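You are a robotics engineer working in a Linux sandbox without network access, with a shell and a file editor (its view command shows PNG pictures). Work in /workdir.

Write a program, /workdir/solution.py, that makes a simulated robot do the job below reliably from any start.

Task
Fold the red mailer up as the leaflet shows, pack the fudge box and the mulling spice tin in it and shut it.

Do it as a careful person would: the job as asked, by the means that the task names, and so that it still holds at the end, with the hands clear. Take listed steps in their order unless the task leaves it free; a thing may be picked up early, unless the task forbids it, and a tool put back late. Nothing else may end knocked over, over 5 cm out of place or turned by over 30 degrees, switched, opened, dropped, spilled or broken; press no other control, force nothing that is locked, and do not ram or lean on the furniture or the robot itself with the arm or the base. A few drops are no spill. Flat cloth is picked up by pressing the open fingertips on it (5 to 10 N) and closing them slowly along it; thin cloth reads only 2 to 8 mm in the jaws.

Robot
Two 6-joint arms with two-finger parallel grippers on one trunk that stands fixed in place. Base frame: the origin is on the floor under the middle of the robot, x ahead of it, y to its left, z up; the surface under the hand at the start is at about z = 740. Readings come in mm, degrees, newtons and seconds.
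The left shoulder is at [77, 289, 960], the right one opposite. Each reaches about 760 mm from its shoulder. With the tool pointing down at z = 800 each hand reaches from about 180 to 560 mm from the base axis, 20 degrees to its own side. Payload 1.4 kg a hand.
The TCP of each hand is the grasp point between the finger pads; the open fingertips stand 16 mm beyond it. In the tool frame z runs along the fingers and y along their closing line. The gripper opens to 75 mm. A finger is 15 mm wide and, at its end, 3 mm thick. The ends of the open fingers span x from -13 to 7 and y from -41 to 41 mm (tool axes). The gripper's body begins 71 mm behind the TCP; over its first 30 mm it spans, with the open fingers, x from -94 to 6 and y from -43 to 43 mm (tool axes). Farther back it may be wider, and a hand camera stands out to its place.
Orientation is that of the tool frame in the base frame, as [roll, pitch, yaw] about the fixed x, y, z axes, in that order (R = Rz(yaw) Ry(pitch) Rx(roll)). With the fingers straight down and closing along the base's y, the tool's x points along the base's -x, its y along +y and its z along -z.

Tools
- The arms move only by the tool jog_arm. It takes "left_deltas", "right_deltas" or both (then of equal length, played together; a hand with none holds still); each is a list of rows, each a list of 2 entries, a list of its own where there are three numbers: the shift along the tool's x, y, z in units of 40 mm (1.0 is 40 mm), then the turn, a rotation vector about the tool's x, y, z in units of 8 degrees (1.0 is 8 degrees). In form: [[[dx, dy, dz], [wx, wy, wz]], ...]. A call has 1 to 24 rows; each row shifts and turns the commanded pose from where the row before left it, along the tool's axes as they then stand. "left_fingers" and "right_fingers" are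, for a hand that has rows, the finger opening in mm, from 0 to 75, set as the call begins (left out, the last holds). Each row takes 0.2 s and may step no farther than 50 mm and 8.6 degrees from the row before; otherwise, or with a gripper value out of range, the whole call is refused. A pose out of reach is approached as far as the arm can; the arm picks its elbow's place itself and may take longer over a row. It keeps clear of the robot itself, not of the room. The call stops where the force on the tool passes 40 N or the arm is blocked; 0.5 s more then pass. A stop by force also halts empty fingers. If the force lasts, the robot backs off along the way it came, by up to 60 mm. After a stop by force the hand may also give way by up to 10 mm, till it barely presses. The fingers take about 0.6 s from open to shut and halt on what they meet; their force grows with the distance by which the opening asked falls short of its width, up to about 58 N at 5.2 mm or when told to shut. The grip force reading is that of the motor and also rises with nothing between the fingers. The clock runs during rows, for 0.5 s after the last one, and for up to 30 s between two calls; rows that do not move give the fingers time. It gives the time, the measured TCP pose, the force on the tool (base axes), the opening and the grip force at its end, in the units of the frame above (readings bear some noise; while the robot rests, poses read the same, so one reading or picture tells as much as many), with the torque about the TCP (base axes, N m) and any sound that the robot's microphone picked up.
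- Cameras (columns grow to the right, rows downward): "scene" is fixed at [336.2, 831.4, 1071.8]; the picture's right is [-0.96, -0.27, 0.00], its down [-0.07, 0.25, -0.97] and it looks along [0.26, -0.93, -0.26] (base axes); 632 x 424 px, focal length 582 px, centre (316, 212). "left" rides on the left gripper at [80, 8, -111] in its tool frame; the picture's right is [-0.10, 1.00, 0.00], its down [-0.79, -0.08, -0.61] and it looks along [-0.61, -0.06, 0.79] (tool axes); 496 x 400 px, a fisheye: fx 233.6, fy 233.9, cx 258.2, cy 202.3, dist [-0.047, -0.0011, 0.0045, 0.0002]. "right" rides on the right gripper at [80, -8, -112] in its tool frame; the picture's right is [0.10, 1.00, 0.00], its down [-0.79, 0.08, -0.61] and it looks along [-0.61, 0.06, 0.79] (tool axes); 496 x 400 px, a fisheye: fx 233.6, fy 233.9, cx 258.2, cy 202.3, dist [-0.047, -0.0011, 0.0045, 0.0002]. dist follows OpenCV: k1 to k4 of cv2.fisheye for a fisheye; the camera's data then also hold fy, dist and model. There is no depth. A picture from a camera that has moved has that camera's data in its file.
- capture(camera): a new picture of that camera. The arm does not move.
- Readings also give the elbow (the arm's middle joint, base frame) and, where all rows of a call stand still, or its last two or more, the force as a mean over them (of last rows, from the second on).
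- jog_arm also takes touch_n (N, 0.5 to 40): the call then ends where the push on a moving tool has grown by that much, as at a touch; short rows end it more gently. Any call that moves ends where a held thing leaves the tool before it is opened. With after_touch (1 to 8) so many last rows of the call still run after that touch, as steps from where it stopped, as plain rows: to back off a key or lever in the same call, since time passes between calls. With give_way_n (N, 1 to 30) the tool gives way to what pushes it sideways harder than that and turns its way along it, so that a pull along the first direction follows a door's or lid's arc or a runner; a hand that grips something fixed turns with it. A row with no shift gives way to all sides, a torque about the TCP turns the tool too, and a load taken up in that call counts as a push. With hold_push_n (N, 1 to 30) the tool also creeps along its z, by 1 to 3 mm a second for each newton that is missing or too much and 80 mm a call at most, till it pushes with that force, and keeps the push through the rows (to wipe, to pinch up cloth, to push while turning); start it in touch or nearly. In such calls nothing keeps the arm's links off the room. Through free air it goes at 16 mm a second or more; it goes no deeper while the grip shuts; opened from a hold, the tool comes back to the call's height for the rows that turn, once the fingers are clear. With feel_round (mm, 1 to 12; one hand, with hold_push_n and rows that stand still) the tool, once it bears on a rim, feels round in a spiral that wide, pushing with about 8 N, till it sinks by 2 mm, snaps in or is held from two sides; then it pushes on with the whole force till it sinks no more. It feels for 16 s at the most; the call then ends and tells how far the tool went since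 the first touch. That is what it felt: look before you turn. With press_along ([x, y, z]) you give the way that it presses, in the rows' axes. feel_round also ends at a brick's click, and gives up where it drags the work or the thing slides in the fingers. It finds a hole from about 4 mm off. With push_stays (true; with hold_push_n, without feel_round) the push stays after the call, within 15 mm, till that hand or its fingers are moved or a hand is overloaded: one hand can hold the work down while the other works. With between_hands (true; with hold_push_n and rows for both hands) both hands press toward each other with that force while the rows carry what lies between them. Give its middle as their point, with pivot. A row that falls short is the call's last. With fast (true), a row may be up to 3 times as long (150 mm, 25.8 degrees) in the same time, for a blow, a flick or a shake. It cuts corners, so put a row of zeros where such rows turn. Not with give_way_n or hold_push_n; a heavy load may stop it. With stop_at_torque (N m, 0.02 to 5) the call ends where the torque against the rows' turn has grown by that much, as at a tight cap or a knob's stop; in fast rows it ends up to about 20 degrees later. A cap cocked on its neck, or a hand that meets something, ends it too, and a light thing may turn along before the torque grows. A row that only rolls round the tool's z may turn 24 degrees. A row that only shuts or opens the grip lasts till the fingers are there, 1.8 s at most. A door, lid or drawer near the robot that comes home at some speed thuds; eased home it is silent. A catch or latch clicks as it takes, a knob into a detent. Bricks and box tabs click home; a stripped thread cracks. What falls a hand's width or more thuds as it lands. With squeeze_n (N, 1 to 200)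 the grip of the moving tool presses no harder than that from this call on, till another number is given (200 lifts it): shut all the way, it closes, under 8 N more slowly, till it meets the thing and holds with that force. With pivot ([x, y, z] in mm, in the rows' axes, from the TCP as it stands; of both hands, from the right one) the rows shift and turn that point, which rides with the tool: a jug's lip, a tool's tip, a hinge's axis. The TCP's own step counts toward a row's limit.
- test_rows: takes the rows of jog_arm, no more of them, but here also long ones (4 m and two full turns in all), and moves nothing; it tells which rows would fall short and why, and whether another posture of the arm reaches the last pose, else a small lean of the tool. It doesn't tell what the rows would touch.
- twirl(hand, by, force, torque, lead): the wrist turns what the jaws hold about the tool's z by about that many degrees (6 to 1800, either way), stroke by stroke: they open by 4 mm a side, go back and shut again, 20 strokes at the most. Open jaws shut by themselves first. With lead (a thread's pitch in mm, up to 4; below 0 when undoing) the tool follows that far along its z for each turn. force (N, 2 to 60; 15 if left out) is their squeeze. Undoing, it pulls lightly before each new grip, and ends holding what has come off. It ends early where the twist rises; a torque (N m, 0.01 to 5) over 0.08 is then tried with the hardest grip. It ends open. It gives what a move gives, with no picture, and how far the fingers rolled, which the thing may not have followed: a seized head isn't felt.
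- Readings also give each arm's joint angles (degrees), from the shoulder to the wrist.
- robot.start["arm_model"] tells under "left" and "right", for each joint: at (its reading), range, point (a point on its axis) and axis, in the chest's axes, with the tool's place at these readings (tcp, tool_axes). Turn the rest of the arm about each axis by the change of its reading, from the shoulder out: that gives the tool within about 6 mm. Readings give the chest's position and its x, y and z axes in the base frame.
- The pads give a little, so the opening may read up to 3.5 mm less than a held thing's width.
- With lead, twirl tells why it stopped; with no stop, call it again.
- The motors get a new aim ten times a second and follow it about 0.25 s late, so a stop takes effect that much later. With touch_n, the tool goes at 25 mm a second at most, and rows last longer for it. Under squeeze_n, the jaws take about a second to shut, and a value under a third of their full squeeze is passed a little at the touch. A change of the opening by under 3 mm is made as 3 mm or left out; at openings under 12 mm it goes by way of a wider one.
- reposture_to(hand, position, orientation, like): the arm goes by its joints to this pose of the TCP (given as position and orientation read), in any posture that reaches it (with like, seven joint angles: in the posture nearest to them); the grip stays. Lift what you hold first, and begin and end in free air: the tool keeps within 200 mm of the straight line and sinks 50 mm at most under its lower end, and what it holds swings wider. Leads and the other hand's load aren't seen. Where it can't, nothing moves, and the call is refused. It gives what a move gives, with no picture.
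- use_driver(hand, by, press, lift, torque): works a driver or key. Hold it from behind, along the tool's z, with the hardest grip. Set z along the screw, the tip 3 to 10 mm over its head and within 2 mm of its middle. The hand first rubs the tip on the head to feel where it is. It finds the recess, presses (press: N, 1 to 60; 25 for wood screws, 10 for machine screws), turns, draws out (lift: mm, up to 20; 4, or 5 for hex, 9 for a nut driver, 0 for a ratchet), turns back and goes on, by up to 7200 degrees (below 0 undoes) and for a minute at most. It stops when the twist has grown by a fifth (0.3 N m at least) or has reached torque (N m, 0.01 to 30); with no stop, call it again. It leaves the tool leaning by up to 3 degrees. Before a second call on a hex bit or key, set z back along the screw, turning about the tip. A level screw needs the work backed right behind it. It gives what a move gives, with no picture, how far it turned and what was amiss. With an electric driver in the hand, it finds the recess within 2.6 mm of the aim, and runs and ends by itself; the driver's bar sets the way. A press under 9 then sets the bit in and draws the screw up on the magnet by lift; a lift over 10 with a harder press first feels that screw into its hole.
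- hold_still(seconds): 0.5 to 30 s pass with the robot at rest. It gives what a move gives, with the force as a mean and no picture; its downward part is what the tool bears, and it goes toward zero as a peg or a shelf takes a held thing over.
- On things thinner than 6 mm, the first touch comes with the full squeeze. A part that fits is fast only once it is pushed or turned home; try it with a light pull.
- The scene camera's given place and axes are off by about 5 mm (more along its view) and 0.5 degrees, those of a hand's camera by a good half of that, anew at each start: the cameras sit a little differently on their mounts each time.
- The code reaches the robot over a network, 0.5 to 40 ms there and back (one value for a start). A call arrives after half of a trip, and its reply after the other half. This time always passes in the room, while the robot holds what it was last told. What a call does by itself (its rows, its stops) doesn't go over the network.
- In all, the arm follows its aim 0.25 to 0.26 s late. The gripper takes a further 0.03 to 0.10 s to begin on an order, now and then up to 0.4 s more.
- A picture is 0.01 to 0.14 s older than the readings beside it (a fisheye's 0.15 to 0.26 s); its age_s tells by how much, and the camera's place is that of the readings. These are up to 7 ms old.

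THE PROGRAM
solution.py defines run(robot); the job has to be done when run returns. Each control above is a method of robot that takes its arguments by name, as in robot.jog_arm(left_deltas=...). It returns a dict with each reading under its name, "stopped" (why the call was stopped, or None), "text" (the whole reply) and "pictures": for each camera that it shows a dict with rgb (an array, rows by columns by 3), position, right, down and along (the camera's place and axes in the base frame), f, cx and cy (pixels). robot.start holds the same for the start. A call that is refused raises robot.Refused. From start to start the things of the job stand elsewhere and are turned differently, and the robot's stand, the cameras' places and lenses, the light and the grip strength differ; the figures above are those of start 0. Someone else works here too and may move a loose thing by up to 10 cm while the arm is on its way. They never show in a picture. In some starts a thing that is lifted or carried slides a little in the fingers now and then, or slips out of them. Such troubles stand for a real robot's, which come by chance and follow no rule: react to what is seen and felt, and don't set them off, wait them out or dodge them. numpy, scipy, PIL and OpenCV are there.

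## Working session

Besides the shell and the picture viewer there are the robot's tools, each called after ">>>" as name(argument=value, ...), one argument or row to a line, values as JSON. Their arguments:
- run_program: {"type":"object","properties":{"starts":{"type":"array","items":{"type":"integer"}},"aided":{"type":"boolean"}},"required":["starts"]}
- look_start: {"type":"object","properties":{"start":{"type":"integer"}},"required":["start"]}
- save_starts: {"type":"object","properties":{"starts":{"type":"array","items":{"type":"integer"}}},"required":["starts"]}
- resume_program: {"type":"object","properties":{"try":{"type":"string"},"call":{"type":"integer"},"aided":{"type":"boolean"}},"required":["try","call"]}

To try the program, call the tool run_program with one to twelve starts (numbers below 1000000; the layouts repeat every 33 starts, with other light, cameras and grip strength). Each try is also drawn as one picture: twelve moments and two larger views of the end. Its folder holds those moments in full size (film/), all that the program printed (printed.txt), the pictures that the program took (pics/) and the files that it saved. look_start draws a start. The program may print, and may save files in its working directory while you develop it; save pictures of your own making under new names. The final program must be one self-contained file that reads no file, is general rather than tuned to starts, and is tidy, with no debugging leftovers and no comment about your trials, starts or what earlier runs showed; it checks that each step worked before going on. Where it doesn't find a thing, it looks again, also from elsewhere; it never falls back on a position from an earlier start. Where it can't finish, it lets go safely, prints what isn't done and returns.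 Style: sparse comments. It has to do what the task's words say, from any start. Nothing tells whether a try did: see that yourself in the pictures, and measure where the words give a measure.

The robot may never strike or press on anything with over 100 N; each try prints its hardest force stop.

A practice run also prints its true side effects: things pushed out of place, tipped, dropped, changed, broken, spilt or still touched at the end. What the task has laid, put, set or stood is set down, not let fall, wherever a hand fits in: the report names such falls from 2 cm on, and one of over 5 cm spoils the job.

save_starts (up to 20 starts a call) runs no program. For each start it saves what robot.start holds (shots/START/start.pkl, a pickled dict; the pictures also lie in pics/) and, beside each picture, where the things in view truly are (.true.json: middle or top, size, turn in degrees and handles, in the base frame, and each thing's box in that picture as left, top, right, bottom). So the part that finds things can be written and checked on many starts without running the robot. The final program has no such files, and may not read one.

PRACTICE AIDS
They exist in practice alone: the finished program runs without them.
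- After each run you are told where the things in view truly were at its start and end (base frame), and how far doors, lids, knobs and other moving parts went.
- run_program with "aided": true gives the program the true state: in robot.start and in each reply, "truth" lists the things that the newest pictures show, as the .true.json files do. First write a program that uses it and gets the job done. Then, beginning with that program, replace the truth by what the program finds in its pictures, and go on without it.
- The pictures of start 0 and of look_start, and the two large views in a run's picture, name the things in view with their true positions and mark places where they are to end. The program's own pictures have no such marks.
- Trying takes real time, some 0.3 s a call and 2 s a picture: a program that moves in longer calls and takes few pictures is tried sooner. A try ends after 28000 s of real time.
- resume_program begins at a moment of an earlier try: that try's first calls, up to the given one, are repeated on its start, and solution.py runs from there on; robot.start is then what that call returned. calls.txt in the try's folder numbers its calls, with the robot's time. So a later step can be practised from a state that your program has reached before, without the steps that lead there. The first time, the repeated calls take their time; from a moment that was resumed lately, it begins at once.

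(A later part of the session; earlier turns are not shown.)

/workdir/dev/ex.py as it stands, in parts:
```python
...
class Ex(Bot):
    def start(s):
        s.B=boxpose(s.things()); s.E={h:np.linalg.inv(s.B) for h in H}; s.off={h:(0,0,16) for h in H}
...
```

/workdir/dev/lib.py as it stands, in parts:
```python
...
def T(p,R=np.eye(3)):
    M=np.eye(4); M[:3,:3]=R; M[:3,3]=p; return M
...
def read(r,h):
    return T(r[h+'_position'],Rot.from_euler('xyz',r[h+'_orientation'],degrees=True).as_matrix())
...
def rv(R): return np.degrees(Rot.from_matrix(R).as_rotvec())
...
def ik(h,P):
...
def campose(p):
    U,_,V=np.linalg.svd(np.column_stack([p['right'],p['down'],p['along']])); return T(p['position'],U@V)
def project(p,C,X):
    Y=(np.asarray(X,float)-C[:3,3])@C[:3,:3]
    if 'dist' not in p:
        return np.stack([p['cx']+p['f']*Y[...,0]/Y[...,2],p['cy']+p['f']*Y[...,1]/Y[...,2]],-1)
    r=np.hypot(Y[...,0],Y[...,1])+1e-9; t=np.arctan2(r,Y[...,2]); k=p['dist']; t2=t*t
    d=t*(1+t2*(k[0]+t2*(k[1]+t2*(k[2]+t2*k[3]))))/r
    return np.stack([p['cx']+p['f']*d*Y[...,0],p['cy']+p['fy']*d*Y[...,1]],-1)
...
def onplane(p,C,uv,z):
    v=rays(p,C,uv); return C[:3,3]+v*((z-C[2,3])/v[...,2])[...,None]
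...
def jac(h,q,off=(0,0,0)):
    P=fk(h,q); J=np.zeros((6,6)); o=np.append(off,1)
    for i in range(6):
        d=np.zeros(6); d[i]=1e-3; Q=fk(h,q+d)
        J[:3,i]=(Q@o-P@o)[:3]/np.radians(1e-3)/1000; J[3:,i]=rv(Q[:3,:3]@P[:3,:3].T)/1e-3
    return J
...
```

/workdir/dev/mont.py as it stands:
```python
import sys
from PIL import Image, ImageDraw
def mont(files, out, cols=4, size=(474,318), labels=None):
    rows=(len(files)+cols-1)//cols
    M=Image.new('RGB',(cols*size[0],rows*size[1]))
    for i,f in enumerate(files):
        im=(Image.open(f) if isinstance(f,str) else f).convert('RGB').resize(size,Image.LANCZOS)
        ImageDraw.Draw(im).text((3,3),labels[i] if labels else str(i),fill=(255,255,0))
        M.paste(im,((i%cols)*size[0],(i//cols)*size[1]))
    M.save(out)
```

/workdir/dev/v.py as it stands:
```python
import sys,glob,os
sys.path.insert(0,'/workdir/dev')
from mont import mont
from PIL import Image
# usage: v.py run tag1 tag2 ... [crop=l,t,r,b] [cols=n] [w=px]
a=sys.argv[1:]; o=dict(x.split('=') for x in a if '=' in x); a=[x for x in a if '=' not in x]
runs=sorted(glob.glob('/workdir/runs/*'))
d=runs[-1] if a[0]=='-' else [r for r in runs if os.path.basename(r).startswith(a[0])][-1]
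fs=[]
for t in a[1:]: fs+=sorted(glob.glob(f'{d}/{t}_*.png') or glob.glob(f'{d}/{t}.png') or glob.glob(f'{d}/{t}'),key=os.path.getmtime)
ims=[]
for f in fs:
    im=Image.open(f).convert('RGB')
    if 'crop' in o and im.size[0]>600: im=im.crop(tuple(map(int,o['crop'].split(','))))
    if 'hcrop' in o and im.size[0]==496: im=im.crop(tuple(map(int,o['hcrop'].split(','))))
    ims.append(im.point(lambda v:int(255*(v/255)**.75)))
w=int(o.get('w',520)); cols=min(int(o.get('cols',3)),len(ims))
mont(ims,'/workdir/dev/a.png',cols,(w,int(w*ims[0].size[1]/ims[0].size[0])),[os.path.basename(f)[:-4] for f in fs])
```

View /workdir/start0/pics/000_scene.png

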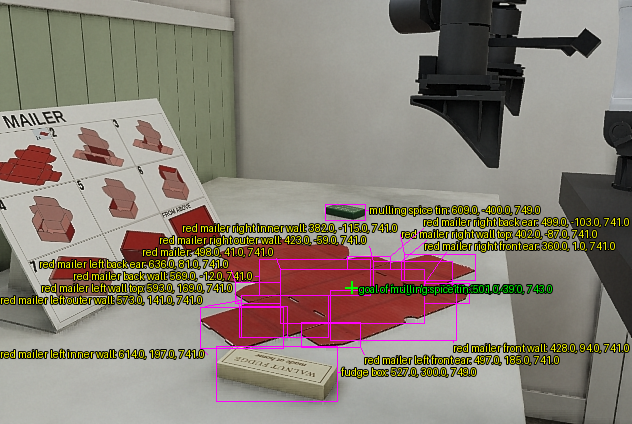

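```bash
cd /workdir; cat runs/012_start13/log.txt; ls runs/012_start13 runs/012_start13/film; cat shots/13/pics/*scene.true.json 2>/dev/null | head -150 || ls shots/13
```

```text
loc left 214 0.41 tip [-60.3 -50.4  98.8]
loc left 130 0.48 tip [-37.7 -43.8  31.9]
[6] srv      l:[-38.3 -48.3  15.5] e[1.7 1.2 4.5] F[-0.2  0.2  0.6] w75 |  | [406.0, 78.0, 741.0] -74.0 t0
[7] srv      l:[-39.2 -49.3  10.8] e[2.5 1.4 4.3] F[0.4 0.1 0.5] w75 |  | [406.0, 78.0, 741.0] -74.0 t0
[8] srv      l:[-40.  -50.1  10.2] e[2.5 0.8 3.5] F[0.6 0.5 0.2] w75 |  | [406.0, 78.0, 741.0] -74.0 t0
loc left 106 0.49 tip [-38.8 -48.7   7.5]
[10] dn       l:[-45.5 -55.6  -0.9] e[3.8 3.7 4. ] F[ 0.2 -0.3  0.2] w75 |  | [406.0, 78.0, 741.0] -74.0 t0
[11] dn       l:[-45.7 -59.1  -3. ] e[17.5 18.5 16.5] F[1.  0.9 5.6] w75 |  | [406.0, 78.0, 742.0] -74.0 t0
[13] sq       l:[-46.4 -56.5  -3.2] e[16.9 21.2 16.2] F[0.3 0.7 7.8] w63 |  | [405.0, 78.0, 742.0] -73.0 t0
3.4
[15] a5       l:[-47.9 -59.2  -6. ] e[10.9 10.6 11.4] F[-0.2 -0.1  5.3] w53 |  | [405.0, 78.0, 742.0] -73.0 t0
0.0 53.0 [-6.5  0.8 -0.1]
[16] a10      l:[-50.  -59.7  -8.9] e[5.3 3.4 8.3] F[-0.4 -0.5  4.1] w35 |  | [403.0, 78.0, 742.0] -73.0 t0
0.0 34.7 [-11.2   1.3   0.2]
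[17] a20      l:[-49.8 -56.6 -14.7] e[-1.3 -7.7  5.7] F[-0.4 -1.6  2.1] w13 |  | [405.0, 77.0, 741.0] -73.0 t0
0.1 12.9 [-19.9   1.5  -0.1]
[18] a30      l:[-46.1 -46.6 -19.5] e[ -2.9 -11.3   9.2] F[-0.9 -1.8  2.3] w0 |  | [415.0, 78.0, 742.0] -73.0 t0
38.2 0.0 [-27.3   1.   -1. ]
[19] a40      l:[-45.3 -43.7 -21.1] e[ -5.2 -17.1  19. ] F[-1.5 -2.5  4.6] w0 |  | [425.0, 78.0, 742.0] -73.0 t0
38.1 0.0 [-36.6   0.5  -1.9]
[20] a50      l:[-28.5 -21.7 -24.4] e[10.1  1.6 27.4] F[-4.8 -5.6 12.5] w0 |  | [451.0, 71.0, 742.0] -71.0 t0
38.3 0.0 [-40.8  -3.1  -2.2]
   ! ['stopped in row 1 (left hand): the force on the tool passed its limit at 54 N (the readings are from after the stop); the commanded pose is now the measured one']
[23] open     l:[-16.6 -19.9  -9.7] e[0. 0. 0.] F[-4.5 -5.1 14.7] w39 |  | [469.0, 67.0, 742.0] -70.0 t0
[24] open     l:[-12.9 -19.9   1.4] e[ 3.7 -0.  11.1] F[-2.9 -4.3 13.2] w73 |  | [480.0, 67.0, 742.0] -70.0 t0
[25] open     l:[-12.8 -19.9   1.4] e[ 3.8 -0.  11.1] F[-2.6 -4.1 12.6] w74 |  | [480.0, 67.0, 742.0] -70.0 t0
[26] open     l:[-12.8 -19.9   1.4] e[ 3.8 -0.  11.1] F[-2.3 -3.7 11.6] w74 |  | [480.0, 67.0, 742.0] -70.0 t0
runs/012_start13:
a_left.png
b_left.png
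c_left.png
calls.txt
d_left.png
d_scene.png
e_scene.png
film
film.png
log.pkl
log.txt
moves.pkl
pics
printed.txt
solution.py

runs/012_start13/film:
00_0s.png
01_5s.png
02_5s.png
03_11s.png
04_19s.png
05_25s.png
06_25s.png
07_28s.png
08_36s.png
09_40s.png
10_40s.png
11_40s.png
{"time_s": 0.0, "things": [{"name": "red mailer", "centre": [406.0, 78.0, 741.0], "size": [186.0, 113.0, 3.0], "yaw": -74.0, "tilt": 0, "foot_top_z": [740.0, 743.0], "box": [244, 225, 317, 268]}, {"name": "fudge box", "centre": [277.0, 409.0, 749.0], "size": [125.0, 42.0, 18.0], "yaw": -10.0, "tilt": 0, "foot_top_z": [740.0, 758.0], "box": [226, 330, 332, 390]}, {"name": "red mailer inside", "top": [410.0, 79.0, 743.0], "size": [142.0, 86.0], "yaw": -74.0}, {"name": "mulling spice tin", "centre": [468.0, -221.0, 749.0], "size": [80.0, 48.0, 18.0], "yaw": 7.0, "tilt": 0, "foot_top_z": [740.0, 758.0], "box": [289, 182, 326, 197]}, {"name": "red mailer left inner wall", "centre": [351.0, 264.0, 741.0], "handles": [[345.0, 287.0, 741.0]], "moves": "turns", "axis": [0.96, 0.28, 0.0], "pivot": [360.0, 235.0, 741.0], "now": 0.0, "shut_open": [90.0, 0.0], "box": [232, 286, 307, 311]}, {"name": "red mailer right front ear", "centre": [356.0, -57.0, 741.0], "handles": [[365.0, -74.0, 741.0]], "moves": "turns", "axis": [-0.96, -0.28, 0.0], "pivot": [347.0, -33.0, 741.0], "now": -0.0, "shut_open": [90.0, 0.0], "box": [318, 217, 348, 228]}, {"name": "red mailer left wall top", "centre": [361.0, 232.0, 741.0], "moves": "turns", "axis": [0.96, 0.28, 0.0], "pivot": [362.0, 228.0, 741.0], "now": 0.0, "shut_open": [90.0, 0.0], "box": [238, 284, 307, 288]}, {"name": "red mailer left outer wall", "centre": [371.0, 198.0, 741.0], "moves": "turns", "axis": [0.96, 0.28, 0.0], "pivot": [380.0, 168.0, 741.0], "now": -0.0,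 "shut_open": [90.0, 0.0], "box": [235, 266, 312, 288]}, {"name": "red mailer right outer wall", "centre": [442.0, -42.0, 741.0], "moves": "turns", "axis": [-0.96, -0.28, 0.0], "pivot": [433.0, -11.0, 741.0], "now": -0.0, "shut_open": [90.0, 0.0], "box": [259, 214, 319, 227]}, {"name": "red mailer front wall", "centre": [322.0, 53.0, 741.0], "moves": "turns", "axis": [-0.28, 0.96, 0.0], "pivot": [352.0, 62.0, 741.0], "now": 0.0, "shut_open": [90.0, 0.0], "box": [311, 227, 349, 270]}, {"name": "red mailer right wall top", "centre": [452.0, -75.0, 741.0], "moves": "turns", "axis": [-0.96, -0.28, 0.0], "pivot": [451.0, -72.0, 741.0], "now": 0.0, "shut_open": [90.0, 0.0], "box": [265, 213, 317, 215]}, {"name": "red mailer left back ear", "centre": [457.0, 213.0, 741.0], "handles": [[448.0, 231.0, 741.0]], "moves": "turns", "axis": [0.96, 0.28, 0.0], "pivot": [466.0, 190.0, 741.0], "now": 0.0, "shut_open": [90.0, 0.0], "box": [205, 264, 242, 281]}, {"name": "red mailer left front ear", "centre": [291.0, 164.0, 741.0], "handles": [[289.0, 184.0, 741.0]], "moves": "turns", "axis": [0.96, 0.28, 0.0], "pivot": [296.0, 139.0, 741.0], "now": -0.0, "shut_open": [90.0, 0.0], "box": [312, 267, 348, 284]}, {"name": "red mailer right inner wall", "centre": [461.0, -108.0, 741.0], "handles": [[468.0, -130.0, 741.0]], "moves": "turns", "axis": [-0.96, -0.28, 0.0], "pivot": [453.0, -78.0, 741.0], "now": 0.0, "shut_open": [90.0, 0.0], "box": [265, 202, 317, 214]}, {"name": "red mailer left lid wing", "centre": [544.0, 229.0, 741.0], "handles": [[549.0, 254.0, 741.0]], "moves": "turns", "axis": [0.96, 0.28, 0.0], "pivot": [549.0, 206.0, 741.0], "now": 0.0, "shut_open": [90.0, 0.0], "box": [147, 261, 206, 278]}, {"name": "red mailer right back ear", "centre": [522.0, -7.0, 741.0], "handles":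 [[524.0, -27.0, 741.0]], "moves": "turns", "axis": [-0.96, -0.28, 0.0], "pivot": [517.0, 17.0, 741.0], "now": 0.0, "shut_open": [90.0, 0.0], "box": [228, 215, 261, 225]}]}
```

```bash
cd /workdir; ls dev; ls shots/13 shots/13/pics; python3 dev/v.py 012 a b c d cols=3 w=496
```

```text
a.png
cal.pkl
e1.py
e2.py
e3.py
ex.py
lib.py
mk.sh
mont.py
t1.py
t2.py
v.py
vis.py
shots/13:
pics
start.pkl

shots/13/pics:
000_left.json
000_left.png
000_left.true.json
000_right.json
000_right.png
000_right.true.json
000_scene.json
000_scene.png
000_scene.true.json
```

View /workdir/dev/a.png

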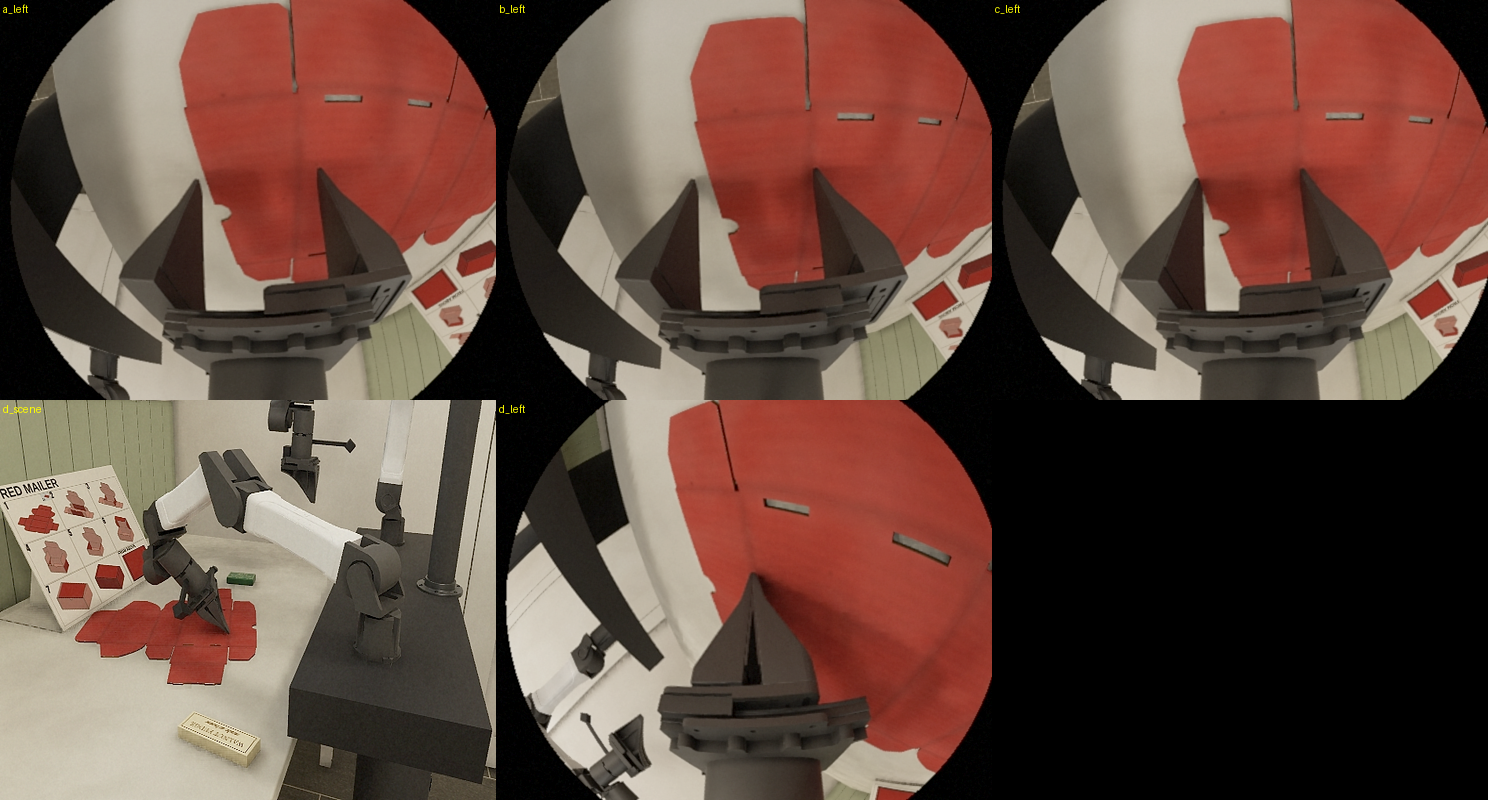

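```bash
cd /workdir; cat dev/t2.py dev/e3.py; python3 dev/t2.py 2>&1 | tail -30; python3 - <<'E'
from PIL import Image
import sys
sys.path.insert(0,'dev')
from mont import mont
ims=[Image.open(f).convert('RGB').crop((170,150,350,300)).point(lambda v:int(255*(v/255)**.6)) for f in ['runs/012_start13/a_left.png','shots/3/pics/000_right.png','shots/8/pics/000_left.png','shots/20/pics/000_right.png']]
mont(ims,'dev/a.png',2,(720,600),['a','b','c','d'])
E
```

```text
exec(open('/workdir/dev/lib.py').read()); exec(open('/workdir/dev/vis.py').read())
np.set_printoptions(precision=2)
out=pickle.load(open('dev/cal.pkl','rb')); pts,nor=outline(HALF)
def grav(h,q):
    # rough gravity torques: masses at elbow, wrist, hand
    a=np.radians([q[1],q[1]+q[2]-13.76]); J=jac(h,q,(-44,0,-130))[:3]
    t=J.T@[0,0,-9.81*1.3]
    t[1]+=9.81*(1.2*.264*np.sin(a[0])*.5+1.0*(.264*np.sin(a[0])+.126*np.sin(a[1]))); t[2]+=9.81*1.0*.126*np.sin(a[1])
    return t
for run in ('008_start8','008_start2'):
  for h in H:
    S=[]
    for rn,hh,e,B,C,res in out:
        if rn!=run or hh!=h or res.std()>.7 or len(res)<100: continue
        p=e['pic']; X,u,n,g=edges(p,C,pts,nor,3); P=read(e['r'],h); q=ik(h,P)[0]
        F=np.array(e['r'].get(h+'_mean force',e['r'][h+'_wrist_force'])); dq=q-ik(h,e['cmd'][h])[0]
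        S.append((p,X,u,n,q,np.linalg.inv(P)@campose(p),C,grav(h,q),jac(h,q,(0,0,16))[:3].T@F*(np.linalg.norm(F)>3),B))
    for mode in range(3):
        def cam(v,s):
            p,X,u,n,q,M,C,g,t,B=s
            qq=q+v[:6]+(mode>0)*v[15:21]*(g+t)+(mode>1)*v[21:27]*np.tanh((g+t)/.1)
            return np.linalg.inv(B@T([v[12],v[13],0],rot('z',v[14])))@fk(h,qq)@M@nudge(v[6:12])
        def f(v):
            return np.concatenate([((project(s[0],cam(v,s),s[1])-s[2])*s[3]).sum(1) for s in S]+[v[:6]/3,v[6:9]/2,v[9:12]/.3,v[12:15]/.2,v[15:]/.5])
        o=least_squares(f,np.zeros(27),loss='soft_l1',f_scale=1); v=o.x
        E=np.array([((cam(v,s)@np.linalg.inv(s[5])@[0,0,16,1])-(s[6]@np.linalg.inv(s[5])@[0,0,16,1]))[:3] for s in S])
        print(run,h,mode,len(S),o.fun[:-27].std().round(2),'off',v[:6],'cam',v[6:12],'B',v[12:15],'\n      flex',v[15:21],'bl',v[21:],'tiperr',E.std(0),np.abs(E).max(0))
def run(robot):
    b=Ex(robot); b.start(); rng=np.random.default_rng(1)
    home={h:T([260,380*SIDE[h],950],DOWN) for h in H}
    b.move(**home,lf=0,rf=0)
    for h in H:
        s=SIDE[h]; n=0
        while n<16:
            az=90-s*rng.uniform(10,100); R=lean(az+rng.uniform(-20,20),rng.uniform(0,40),rng.uniform(-70,70))
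            p=[rng.uniform(-120,120),rng.uniform(-100,100),rng.uniform(30,130)]
            P=b.B@tip(p,R); q,m=ik(h,P)
            if m<8 or xf(P,[88,0,-119])[2]<790 or min(ik(h,blend(b.cmd[h],P,t))[1] for t in np.linspace(0.1,1,10))<3 or P[0,3]<300: continue
            b.move(**{h:P},wait=3); b.snap(h); n+=1
        b.move(**{h:home[h]})
    for h in H:
        s=SIDE[h]
        for R,p in ((lean(90-s*60,30),np.array([-s*170,-130,0.])),(lean(90-s*20,10,s*50),np.array([-s*170,130,0.]))):
            P=b.B@tip(p,R); print(ik(h,P))
            if ik(h,P)[1]<3: continue
            b.move(**{h:T([0,0,60])@P},wait=2); b.snap(h)
            b.move(**{h:T([0,0,20])@P},wait=2); b.snap(h)
            for d in ((0,0,5),(0,0,0),(0,0,-5),(0,0,-15),(0,0,-25),(20,0,-25),(0,0,-25),(-20,0,-25),(0,0,-25),(0,20,-25),(0,0,-25),(0,-20,-25),(0,0,-25),(0,0,-15),(0,0,0),(0,0,20)):
                b.move(**{h:T(d)@P},wait=4,step=10)
                if d in((0,0,0),(20,0,-25),(-20,0,-25),(0,20,-25),(0,-20,-25)): b.snap(h)
            b.move(**{h:T([0,0,60])@P})
        b.move(**{h:home[h]})
    b.save()
008_start8 left 0 32 1.27 off [-0.43  0.36  0.93  2.5   0.54  4.05] cam [ 0.35  1.03 -2.72 -0.38  0.69  0.1 ] B [ -0.16 -15.93   0.27] 
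      flex [0. 0. 0. 0. 0. 0.] bl [0. 0. 0. 0. 0. 0.] tiperr [1.76 1.56 1.34] [4.29 5.16 3.38]
008_start8 left 1 32 0.98 off [-0.25 -1.04  1.74  2.39  0.7   4.16] cam [ 1.34 -0.6  -0.67 -0.33  0.48  0.05] B [ -0.18 -17.95   0.13] 
      flex [ 0.33  0.08 -0.02  0.22  0.26  1.06] bl [0. 0. 0. 0. 0. 0.] tiperr [1.21 1.36 0.84] [2.81 4.93 2.68]
008_start8 left 2 32 0.97 off [-0.26 -1.12  1.8   2.36  0.69  4.15] cam [ 1.34 -0.65 -0.49 -0.32  0.48  0.05] B [ -0.18 -18.09   0.13] 
      flex [ 0.23  0.08 -0.03  0.21  0.13  0.63] bl [ 0.11 -0.05  0.04  0.02  0.06  0.04] tiperr [1.22 1.38 0.83] [2.77 5.   2.62]
008_start8 right 0 32 0.95 off [-0.79  1.08 -0.56  2.14 -1.2  -0.74] cam [ 3.57 -0.05 -1.27 -0.61 -0.07 -0.49] B [ 3.27 -6.53 -0.24] 
      flex [0. 0. 0. 0. 0. 0.] bl [0. 0. 0. 0. 0. 0.] tiperr [1.5  0.87 0.87] [3.2  2.56 1.81]
008_start8 right 1 32 0.86 off [-0.75 -1.45  0.61  1.98 -1.3  -0.87] cam [ 3.34 -2.12  3.7  -0.29 -0.07 -0.34] B [ 3.78 -8.68 -0.26] 
      flex [0.   0.11 0.02 0.63 2.78 0.  ] bl [0. 0. 0. 0. 0. 0.] tiperr [1.27 0.75 0.84] [2.99 1.61 1.89]
008_start8 right 2 32 0.86 off [-0.74 -1.32  0.57  1.79 -1.36 -0.86] cam [ 3.48 -1.84  3.52 -0.27 -0.11 -0.37] B [ 3.59 -8.92 -0.27] 
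      flex [0.   0.1  0.04 0.43 3.64 0.  ] bl [-0.   -0.03  0.02  0.2  -0.15  0.  ] tiperr [1.24 0.74 0.85] [3.01 1.62 1.97]
008_start2 left 0 32 1.19 off [-0.01  0.5   0.26  1.61  0.38  1.16] cam [ 0.15  4.74 -4.62  0.05  0.15  0.13] B [ -0.19 -10.89   0.19] 
      flex [0. 0. 0. 0. 0. 0.] bl [0. 0. 0. 0. 0. 0.] tiperr [1.55 1.15 1.4 ] [3.77 2.41 3.41]
008_start2 left 1 32 0.89 off [ 0.18 -1.1   1.22  1.51  0.5   1.12] cam [ 0.53  2.96 -2.39  0.09  0.08 -0.02] B [ -0.23 -13.5    0.07] 
      flex [ 0.22  0.09 -0.03  0.26  0.55  1.06] bl [0. 0. 0. 0. 0. 0.] tiperr [1.17 0.9  0.9 ] [2.51 2.11 2.72]
008_start2 left 2 32 0.88 off [ 0.18 -1.2   1.36  1.48  0.46  1.1 ] cam [ 0.44  2.9  -2.06  0.1   0.09 -0.01] B [ -0.24 -13.83   0.06] 
      flex [ 0.1   0.1  -0.04  0.24  0.24  0.48] bl [ 0.15 -0.1   0.03  0.01  0.15  0.02] tiperr [1.19 0.92 0.88] [2.51 2.32 2.61]
008_start2 right 0 32 1.16 off [ 0.52  0.92 -0.37 -0.4   1.18  1.23] cam [-0.01  2.26 -4.83 -0.26 -0.04  0.17] B [ 0.84 -0.3   0.42] 
      flex [0. 0. 0. 0. 0. 0.] bl [0. 0. 0. 0. 0. 0.] tiperr [1.47 1.12 0.96] [3.46 4.07 2.25]
008_start2 right 1 32 0.94 off [ 0.27 -0.39  0.31 -0.27  1.23  1.23] cam [-0.05  0.04 -2.39 -0.21  0.04  0.16] B [ 3.34 -0.4   0.2 ] 
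      flex [ 0.12  0.05 -0.    0.05  0.71  0.31] bl [0. 0. 0. 0. 0. 0.] tiperr [1.24 0.78 0.74] [3.15 2.41 2.  ]
008_start2 right 2 32 0.94 off [ 0.28 -0.43  0.32 -0.25  1.22  1.23] cam [-0.04 -0.08 -2.16 -0.2   0.04  0.17] B [ 3.28 -0.4   0.2 ] 
      flex [ 0.15  0.06 -0.    0.05  0.24  0.2 ] bl [-0.03 -0.01  0.01 -0.01  0.13  0.  ] tiperr [1.25 0.78 0.74] [3.27 2.4  1.96]
```

View /workdir/dev/a.png

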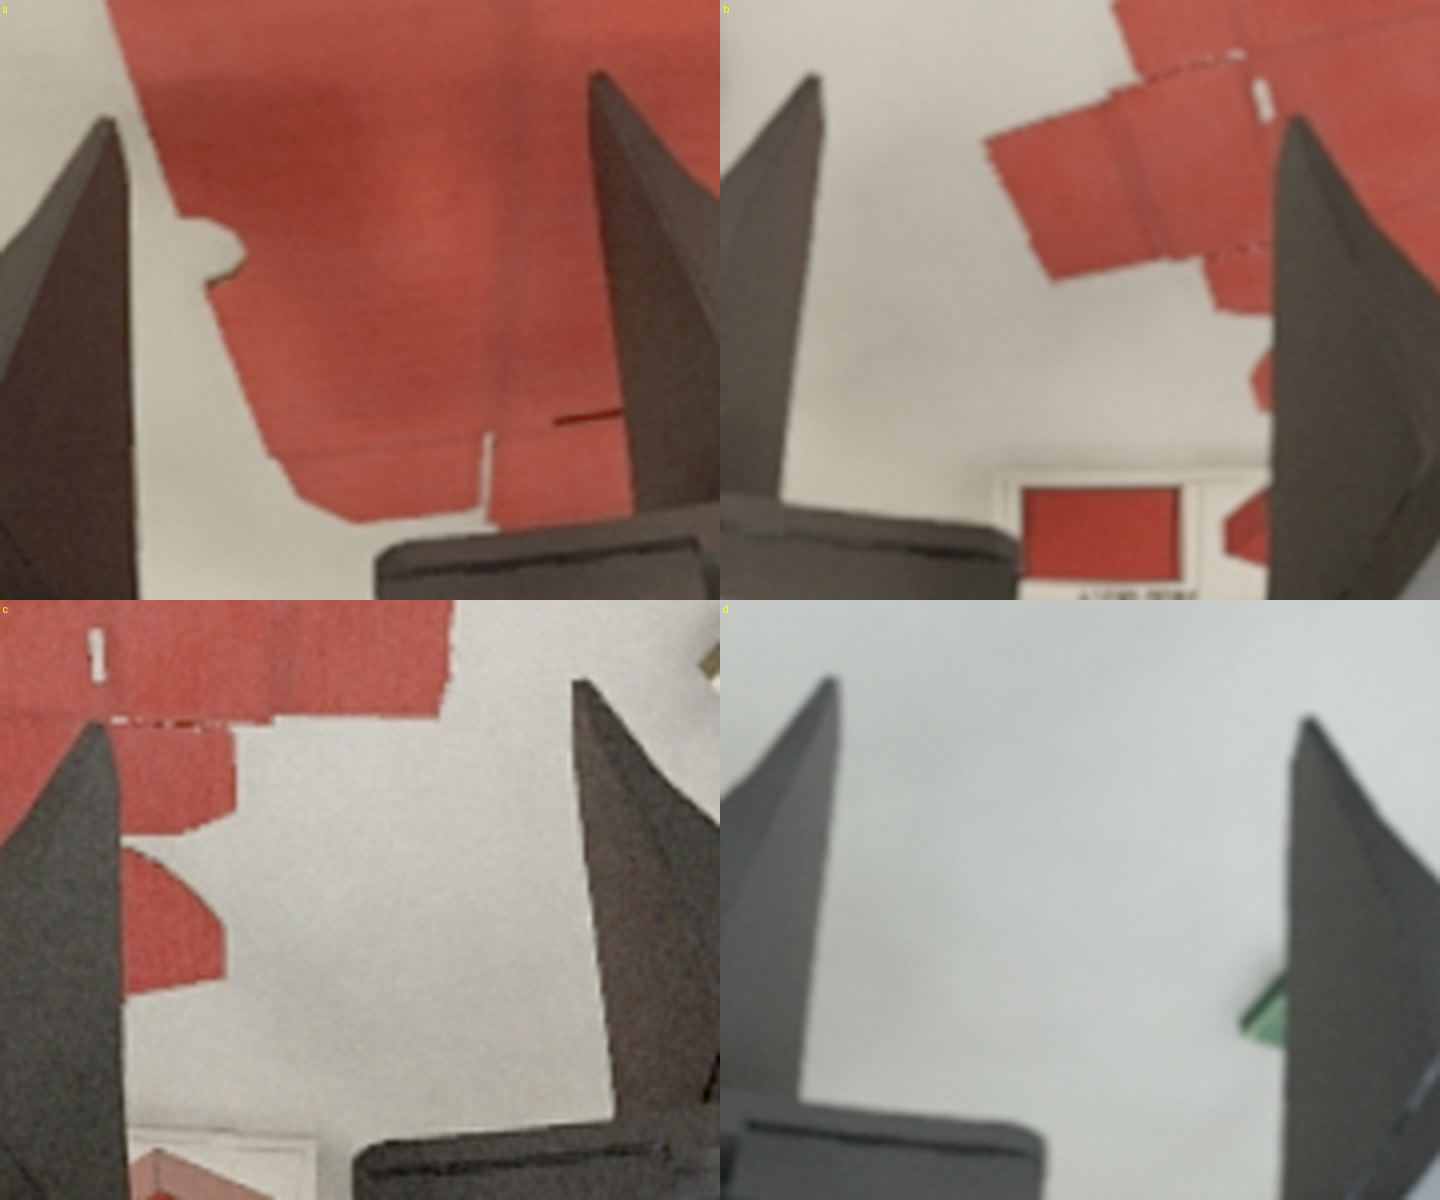

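```bash
cd /workdir; cat > dev/t3.py <<'E'
exec(open('/workdir/dev/lib.py').read()); exec(open('/workdir/dev/vis.py').read())
np.set_printoptions(precision=2)
def apex(p,u0):
    red=p['rgb'][...,0].astype(np.float32)
    x0,y0=int(u0[0])-20,int(u0[1])-20
    w=cv2.resize(red[y0:y0+50,x0:x0+40],None,fx=4,fy=4,interpolation=cv2.INTER_CUBIC)
    dark=np.percentile(w[150:],15); 
    m=(w<dark*1.0+35).astype(np.uint8); n,lab=cv2.connectedComponents(m)
    l=np.bincount(lab[-8:].ravel())[1:].argmax()+1; ys,xs=np.nonzero(lab==l); k=ys<=ys.min()+1
    y,x=ys.min(),xs[k].mean()
    col=w[:,int(x)]; hi=np.median(col[max(0,y-24):y-10]); lo=np.median(col[y+4:y+14]); mid=(hi+lo)/2
    yy=y+6
    while col[yy]<mid: yy-=1
    return np.array([x0+(x+.5)/4-.5,y0+(yy+1)/4-.5]),hi-lo
D={h:[] for h in H}
for n in range(33):
    st=pickle.load(open(f'shots/{n}/start.pkl','rb'))
    for h in H:
        p=st['pictures'][h]; M=np.linalg.inv(read(st,h))@campose(p); w=st[h+'_width']
        try:
            o=[apex(p,project(p,M,[6,s*39,16])) for s in (-1,1)]
        except Exception as e: print(n,h,'fail'); continue
        X=np.array([onplane(p,M,u,16) for u,c in o])
        D[h].append([*M[:3,3],*rv(M[:3,:3]),w,p['f'],p['cx'],p['cy'],*X[:,:2].ravel(),min(c for u,c in o)])
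for h in H:
    A=np.array(D[h]); print(h); print(A[:8]); print(np.median(A,0)); print(A.std(0))
E
python3 dev/t3.py
```

```text
left
[[  80.66    7.07 -111.85  -28.54  -31.44   91.71   75.    233.6   258.2   202.3     4.9   -40.99    5.03   34.99  124.62]
 [  79.61    8.8  -111.97  -28.45  -31.35   91.8    75.2   233.6   258.2   202.3     6.53  -39.05    6.28   39.12   97.45]
 [  80.9     7.49 -112.05  -28.4   -31.4    91.82   75.1   233.6   258.2   202.3     8.81  -39.29    9.     37.83  153.19]
 [  80.27    9.04 -112.13  -28.58  -31.27   91.82   75.    233.6   258.2   202.3     6.2   -39.49    6.17   42.9   156.34]
 [  79.3     7.92 -112.04  -28.43  -31.48   91.69   75.    233.6   258.2   202.3     4.57  -35.91    4.98   39.38  102.2 ]
 [  79.24    6.55 -111.97  -28.47  -31.33   91.65   74.9   233.6   258.2   202.3     1.7   -39.89    1.36   36.05  125.92]
 [  79.36    7.49 -112.3   -28.48  -31.42   91.77   75.    233.6   258.2   202.3     4.9   -37.3     3.87   40.03   86.83]
 [  80.32    8.89 -112.04  -28.45  -31.33   91.81   74.9   233.6   258.2   202.3     7.15  -36.4     6.26   42.33  132.21]]
[  79.79    7.92 -111.98  -28.46  -31.38   91.77   75.    233.6   258.2   202.3     4.9   -39.05    5.03   39.65  124.62]
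[ 0.71  0.83  0.17  0.07  0.06  0.05  0.08  0.    0.    0.    2.14  2.27  2.13  2.45 24.83]
right
[[  79.77   -8.27 -111.62  -30.67  -27.78   81.08   75.    233.6   258.2   202.3     2.98  -41.72    2.82   36.59  161.16]
 [  80.57   -8.01 -111.45  -30.59  -27.68   81.16   75.2   233.6   258.2   202.3     4.66  -38.48    4.17   41.09  116.59]
 [  79.52   -7.89 -111.63  -30.53  -27.72   81.16   75.1   233.6   258.2   202.3     4.43  -39.02    4.88   39.79  107.39]
 [  80.8    -8.33 -111.69  -30.67  -27.65   81.16   75.    233.6   258.2   202.3     6.06  -43.24    5.71   36.11   95.99]
 [  80.27   -7.7  -111.51  -30.56  -27.77   81.07   75.    233.6   258.2   202.3     6.33  -41.52    6.99   37.12  103.71]
 [  80.18   -7.27 -111.48  -30.55  -27.72   80.94   74.9   233.6   258.2   202.3     3.52  -37.28    3.27   41.51  115.32]
 [  79.96   -7.48 -111.58  -30.65  -27.74   81.11   75.    233.6   258.2   202.3     4.14  -37.17    4.46   41.73  124.46]
 [  80.59   -8.3  -111.78  -30.57  -27.68   81.11   74.9   233.6   258.2   202.3     3.83  -39.96    3.64   38.94  153.4 ]]
[  80.18   -7.89 -111.68  -30.58  -27.72   81.11   75.    233.6   258.2   202.3     5.25  -39.68    5.32   38.94  123.5 ]
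[ 0.4   0.38  0.15  0.07  0.06  0.05  0.08  0.    0.    0.    1.82  1.77  1.78  1.82 16.55]
```

```bash
cd /workdir; cat > dev/t4.py <<'E'
exec(open('/workdir/dev/lib.py').read())
np.set_printoptions(precision=2)
import matplotlib; matplotlib.use('Agg')
E
python3 -c "import matplotlib; print(matplotlib.__version__)"; cat > dev/t4.py <<'E'
exec(open('/workdir/dev/lib.py').read())
np.set_printoptions(precision=2)
def grav(h,q):
    a=np.radians([q[1],q[1]+q[2]-13.76]); J=jac(h,q,(-44,0,-130))[:3]
    t=J.T@[0,0,-9.81*1.3]
    t[1]+=9.81*(1.2*.264*np.sin(a[0])*.5+1.0*(.264*np.sin(a[0])+.126*np.sin(a[1]))); t[2]+=9.81*1.0*.126*np.sin(a[1])
    return t
for run in ('008_start8','008_start2'):
  mv=pickle.load(open(f'runs/{run}/moves.pkl','rb'))
  for h in H:
    rows=[]; prev=None
    for cmd,r in mv:
        qc=ik(h,cmd[h])[0]; q=ik(h,read(r,h))[0]
        if prev is not None and np.abs(qc-prev).max()>3 and read(r,h)[2,3]>785 and np.abs(q-qc).max()<6: rows.append(np.concatenate([q-qc,qc-prev,grav(h,q),q]))
        prev=qc
    A=np.array(rows); print(run,h,len(A))
    for j in range(6):
        m=np.abs(A[:,6+j])>3
        X=np.column_stack([np.ones(m.sum()),np.sign(A[m,6+j]),A[m,12+j]]); c=np.linalg.lstsq(X,A[m,j],rcond=None)[0]
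        print('  j',j,m.sum(),'coef',c,'res',(A[m,j]-X@c).std().round(2),'raw',A[m,j].std().round(2),'g',A[m,12+j].mean().round(2),A[m,12+j].std().round(2))
    if run=='008_start8' and h=='left': print(A[:,:12])
E
python3 dev/t4.py
```

```text
008_start8 left 22
  j 0 18 coef [-6.57e-02 -2.20e-01 -6.78e+08] res 0.2 raw 0.3 g -0.0 0.0
  j 1 19 coef [-0.33 -0.64  0.01] res 0.4 raw 0.74 g 7.46 2.32
  j 2 21 coef [-1.17 -0.54  0.37] res 0.38 raw 0.71 g 4.27 0.32
  j 3 22 coef [-0.24 -0.45 -0.11] res 0.43 raw 0.61 g 0.34 0.27
  j 4 10 coef [ 0.24 -0.34 -2.35] res 0.42 raw 0.48 g 0.07 0.09
  j 5 20 coef [ 2.82e-02 -4.21e-01  1.49e+09] res 0.2 raw 0.47 g 0.0 0.0
[[  -0.42   -0.76    0.94   -0.36   -0.18    0.28   60.83   32.52  -21.72  -16.57   -0.04  -45.02]
 [  -0.43   -0.84    0.53   -0.06   -0.34   -0.38    5.75   12.42  -19.34   11.59    0.01   26.27]
 [   0.21    0.6    -0.38    0.42    0.28   -0.36  -13.2   -14.73   24.23  -13.69   -0.8    41.59]
 [  -0.29   -0.53   -0.48    0.24    0.56    0.57   17.69    3.73   20.01  -57.05    8.44  -59.9 ]
 [   0.26   -0.63    0.27   -0.13    0.49   -0.21  -14.36    7.63  -32.71   45.27    1.88  135.35]
 [   0.02   -0.68    0.82   -0.42   -0.66    0.16  -15.38   -3.71   -1.88   25.08  -30.61 -167.44]
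 [  -0.38   -0.69   -0.32    0.04   -0.4    -0.36    9.08    4.42   14.12  -44.51   -2.21   45.49]
 [  -0.16    0.68   -0.03   -0.     -0.32   -0.28   12.78   -4.79   11.72   -8.27    5.28   52.83]
 [   0.12   -0.75    0.46   -0.16    0.5     0.25  -21.45   -0.66   -3.56   11.48  -12.43  -89.31]
 [  -0.26    0.31    0.9    -0.3     0.58   -0.54    5.25   -2.54   -8.5    22.63   -1.79   48.94]
 [  -0.48   -0.93    0.92   -0.55   -0.67   -0.31   12.66    0.64   -3.01    9.54   32.3    68.88]
 [  -0.26   -1.12    1.24   -0.03   -0.09    0.52    5.49    8.75  -16.96  -17.55    2.95  -23.82]
 [   0.14    0.74   -0.58    0.6    -0.58    0.72   -2.8   -12.85   38.51   -7.51   -2.95  -84.99]
 [   0.04    0.85   -0.54    0.5    -0.35   -0.23   -8.97  -11.74    5.51  -13.63    3.49  127.94]
 [  -0.11   -0.71   -0.26    0.02    0.51    0.73    3.83    3.03    5.55  -13.72  -10.96 -101.69]
 [   0.24   -1.14    1.22   -1.04   -0.09   -0.44   -6.74   14.63  -44.19   51.09    6.57   64.71]
 [  -0.3     0.59    0.42   -0.6    -0.6     0.    -50.45  -36.74   32.22   15.84    0.87  -39.82]
 [  -0.07   -0.45   -0.09    0.09    0.58    0.88   34.73   -3.6    39.4   -56.77  -21.96  -26.16]
 [   0.1     0.69    0.96   -1.     -0.05    0.37    0.    -10.86   -3.85   14.71    0.      0.  ]
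 [   0.07   -1.2     1.89   -1.77    0.1     0.5     2.43   57.78  -85.6    38.85   20.92  -11.6 ]
 [   0.35    0.73    1.48   -1.29    1.25    0.16    0.     -3.38   -3.23    6.62    0.      0.  ]
 [   0.7     0.19    0.36   -1.28    0.6    -0.7   -37.16  -54.18   46.2    17.92    1.04   37.75]]
008_start8 right 17
  j 0 14 coef [       0.01       -0.31 76034570.15] res 0.15 raw 0.32 g 0.0 0.0
  j 1 17 coef [-0.99 -0.98  0.11] res 0.33 raw 0.89 g 8.52 2.5
  j 2 16 coef [-1.46 -0.36  0.31] res 0.65 raw 0.76 g 4.45 0.27
  j 3 16 coef [ 0.04 -0.29 -0.02] res 0.53 raw 0.6 g 0.42 0.26
  j 4 13 coef [-0.14 -0.2   3.06] res 0.24 raw 0.49 g 0.04 0.08
  j 5 15 coef [-4.81e-02 -4.67e-01 -1.91e+08] res 0.18 raw 0.5 g 0.0 0.0
008_start2 left 22
  j 0 18 coef [-3.52e-02 -2.77e-01  2.05e+08] res 0.16 raw 0.32 g -0.0 0.0
  j 1 21 coef [-1.03 -0.79  0.11] res 0.53 raw 0.87 g 7.09 2.31
  j 2 20 coef [-2.27 -0.51  0.61] res 0.19 raw 0.66 g 4.2 0.33
  j 3 22 coef [-0.21 -0.49 -0.09] res 0.22 raw 0.53 g 0.34 0.27
  j 4 13 coef [ 0.03 -0.16  0.3 ] res 0.31 raw 0.36 g 0.05 0.08
  j 5 19 coef [-5.27e-02 -3.83e-01  5.05e+08] res 0.2 raw 0.42 g 0.0 0.0
008_start2 right 22
  j 0 15 coef [-9.52e-02 -2.49e-01  1.88e+09] res 0.13 raw 0.29 g 0.0 0.0
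  j 1 18 coef [-1.16 -0.92  0.11] res 0.42 raw 0.86 g 8.65 2.65
  j 2 22 coef [ 2.22 -0.48 -0.38] res 0.59 raw 0.74 g 4.47 0.34
  j 3 21 coef [-0.39 -0.49 -0.22] res 0.53 raw 0.7 g 0.36 0.26
  j 4 14 coef [-0.06 -0.31  1.15] res 0.17 raw 0.42 g 0.05 0.08
  j 5 19 coef [-7.00e-02 -4.88e-01 -6.50e+08] res 0.19 raw 0.53 g -0.0 0.0Traceback (most recent call last):
  File "<string>", line 1, in <module>
    import matplotlib; print(matplotlib.__version__)
    ^^^^^^^^^^^^^^^^^
ModuleNotFoundError: No module named 'matplotlib'
```

```bash
cd /workdir; python3 - <<'E'
import pickle
for n in (8,2,13):
    st=pickle.load(open(f'shots/{n}/start.pkl','rb'))
    print(st['chest position'],st['chest axes'], [k for k in st.keys()] if n==8 else '')
    if n==8:
        for h in ('left','right'):
            for k,v in st['arm_model'][h].items():
                if isinstance(v,list) and isinstance(v[0],dict):
                    for j in v: print(h,j)
                else: print(h,k,v)
E
```

```text
[-0.0, 0.2, 960.2] [[1.0, -0.0002, 0.0], [0.0002, 1.0, 0.0], [0.0, 0.0, 1.0]] ['stopped', 'text', 'time', 'left_position', 'left_orientation', 'left_wrist_force', 'left_torque', 'left_width', 'left_grip_force', 'left_joint angles', 'left_elbow', 'right_position', 'right_orientation', 'right_wrist_force', 'right_torque', 'right_width', 'right_grip_force', 'right_joint angles', 'right_elbow', 'chest position', 'chest axes', 'pictures', 'arm_model']
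left at [18.17, 16.37, 0.0, 91.94, 71.23, 89.25, 18.02]
left range [[-148.0, 173.0], [-88.0, 118.0], [0.0, 0.0], [2.0, 175.0], [-88.0, 88.0], [2.0, 178.0], [-118.0, 118.0]]
left point [[60.0, 300.0, -40.9], [79.0, 293.7, 0.0], [79.0, 293.7, 0.0], [149.7, 270.5, 253.3], [388.6, 192.1, 233.3], [426.7, 179.7, 159.6], [389.3, 191.4, 124.0]]
left axis [[0.0, 0.0, -1.0], [0.3118, 0.9501, 0.0], [0.0, 0.0, 0.0], [0.3118, 0.9501, 0.0], [0.3118, 0.9501, 0.0], [0.9501, -0.3118, 0.0078], [-0.0034, 0.0148, 0.9999]]
left slides [False, False, False, False, False, False, False]
left tcp [345.7, 189.6, -7.2]
left tool_axes [[-1.0, 0.0026, -0.0034], [0.0026, 0.9999, -0.0148], [0.0034, -0.0148, -0.9999]]
right at [-27.79, 5.26, 0.0, 98.45, 75.9, 89.98, -27.54]
right range [[-148.0, 173.0], [-88.0, 118.0], [0.0, 0.0], [2.0, 175.0], [-88.0, 88.0], [2.0, 178.0], [-118.0, 118.0]]
right point [[60.0, -300.0, -40.9], [77.7, -309.3, 0.0], [77.7, -309.3, 0.0], [99.1, -320.6, 262.9], [322.3, -438.2, 263.1], [357.6, -456.9, 189.3], [322.9, -438.6, 153.8]]
right axis [[0.0, 0.0, 1.0], [0.4663, 0.8846, 0.0], [0.0, 0.0, 0.0], [0.4663, 0.8846, 0.0], [0.4663, 0.8846, 0.0], [-0.8846, 0.4663, -0.0067], [0.0061, -0.0028, -1.0]]
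right slides [False, False, False, False, False, False, False]
right tcp [279.7, -438.7, 22.5]
right tool_axes [[-1.0, 0.0045, -0.0061], [0.0045, 1.0, -0.0028], [0.0061, -0.0028, -1.0]]
[0.0, 0.1, 960.2] [[1.0, 0.0, 0.0], [0.0, 1.0, 0.0], [0.0, 0.0, 1.0]] 
[0.0, 0.2, 960.1] [[1.0, -0.0002, 0.0], [0.0002, 1.0, 0.0], [0.0, 0.0, 1.0]] 
```

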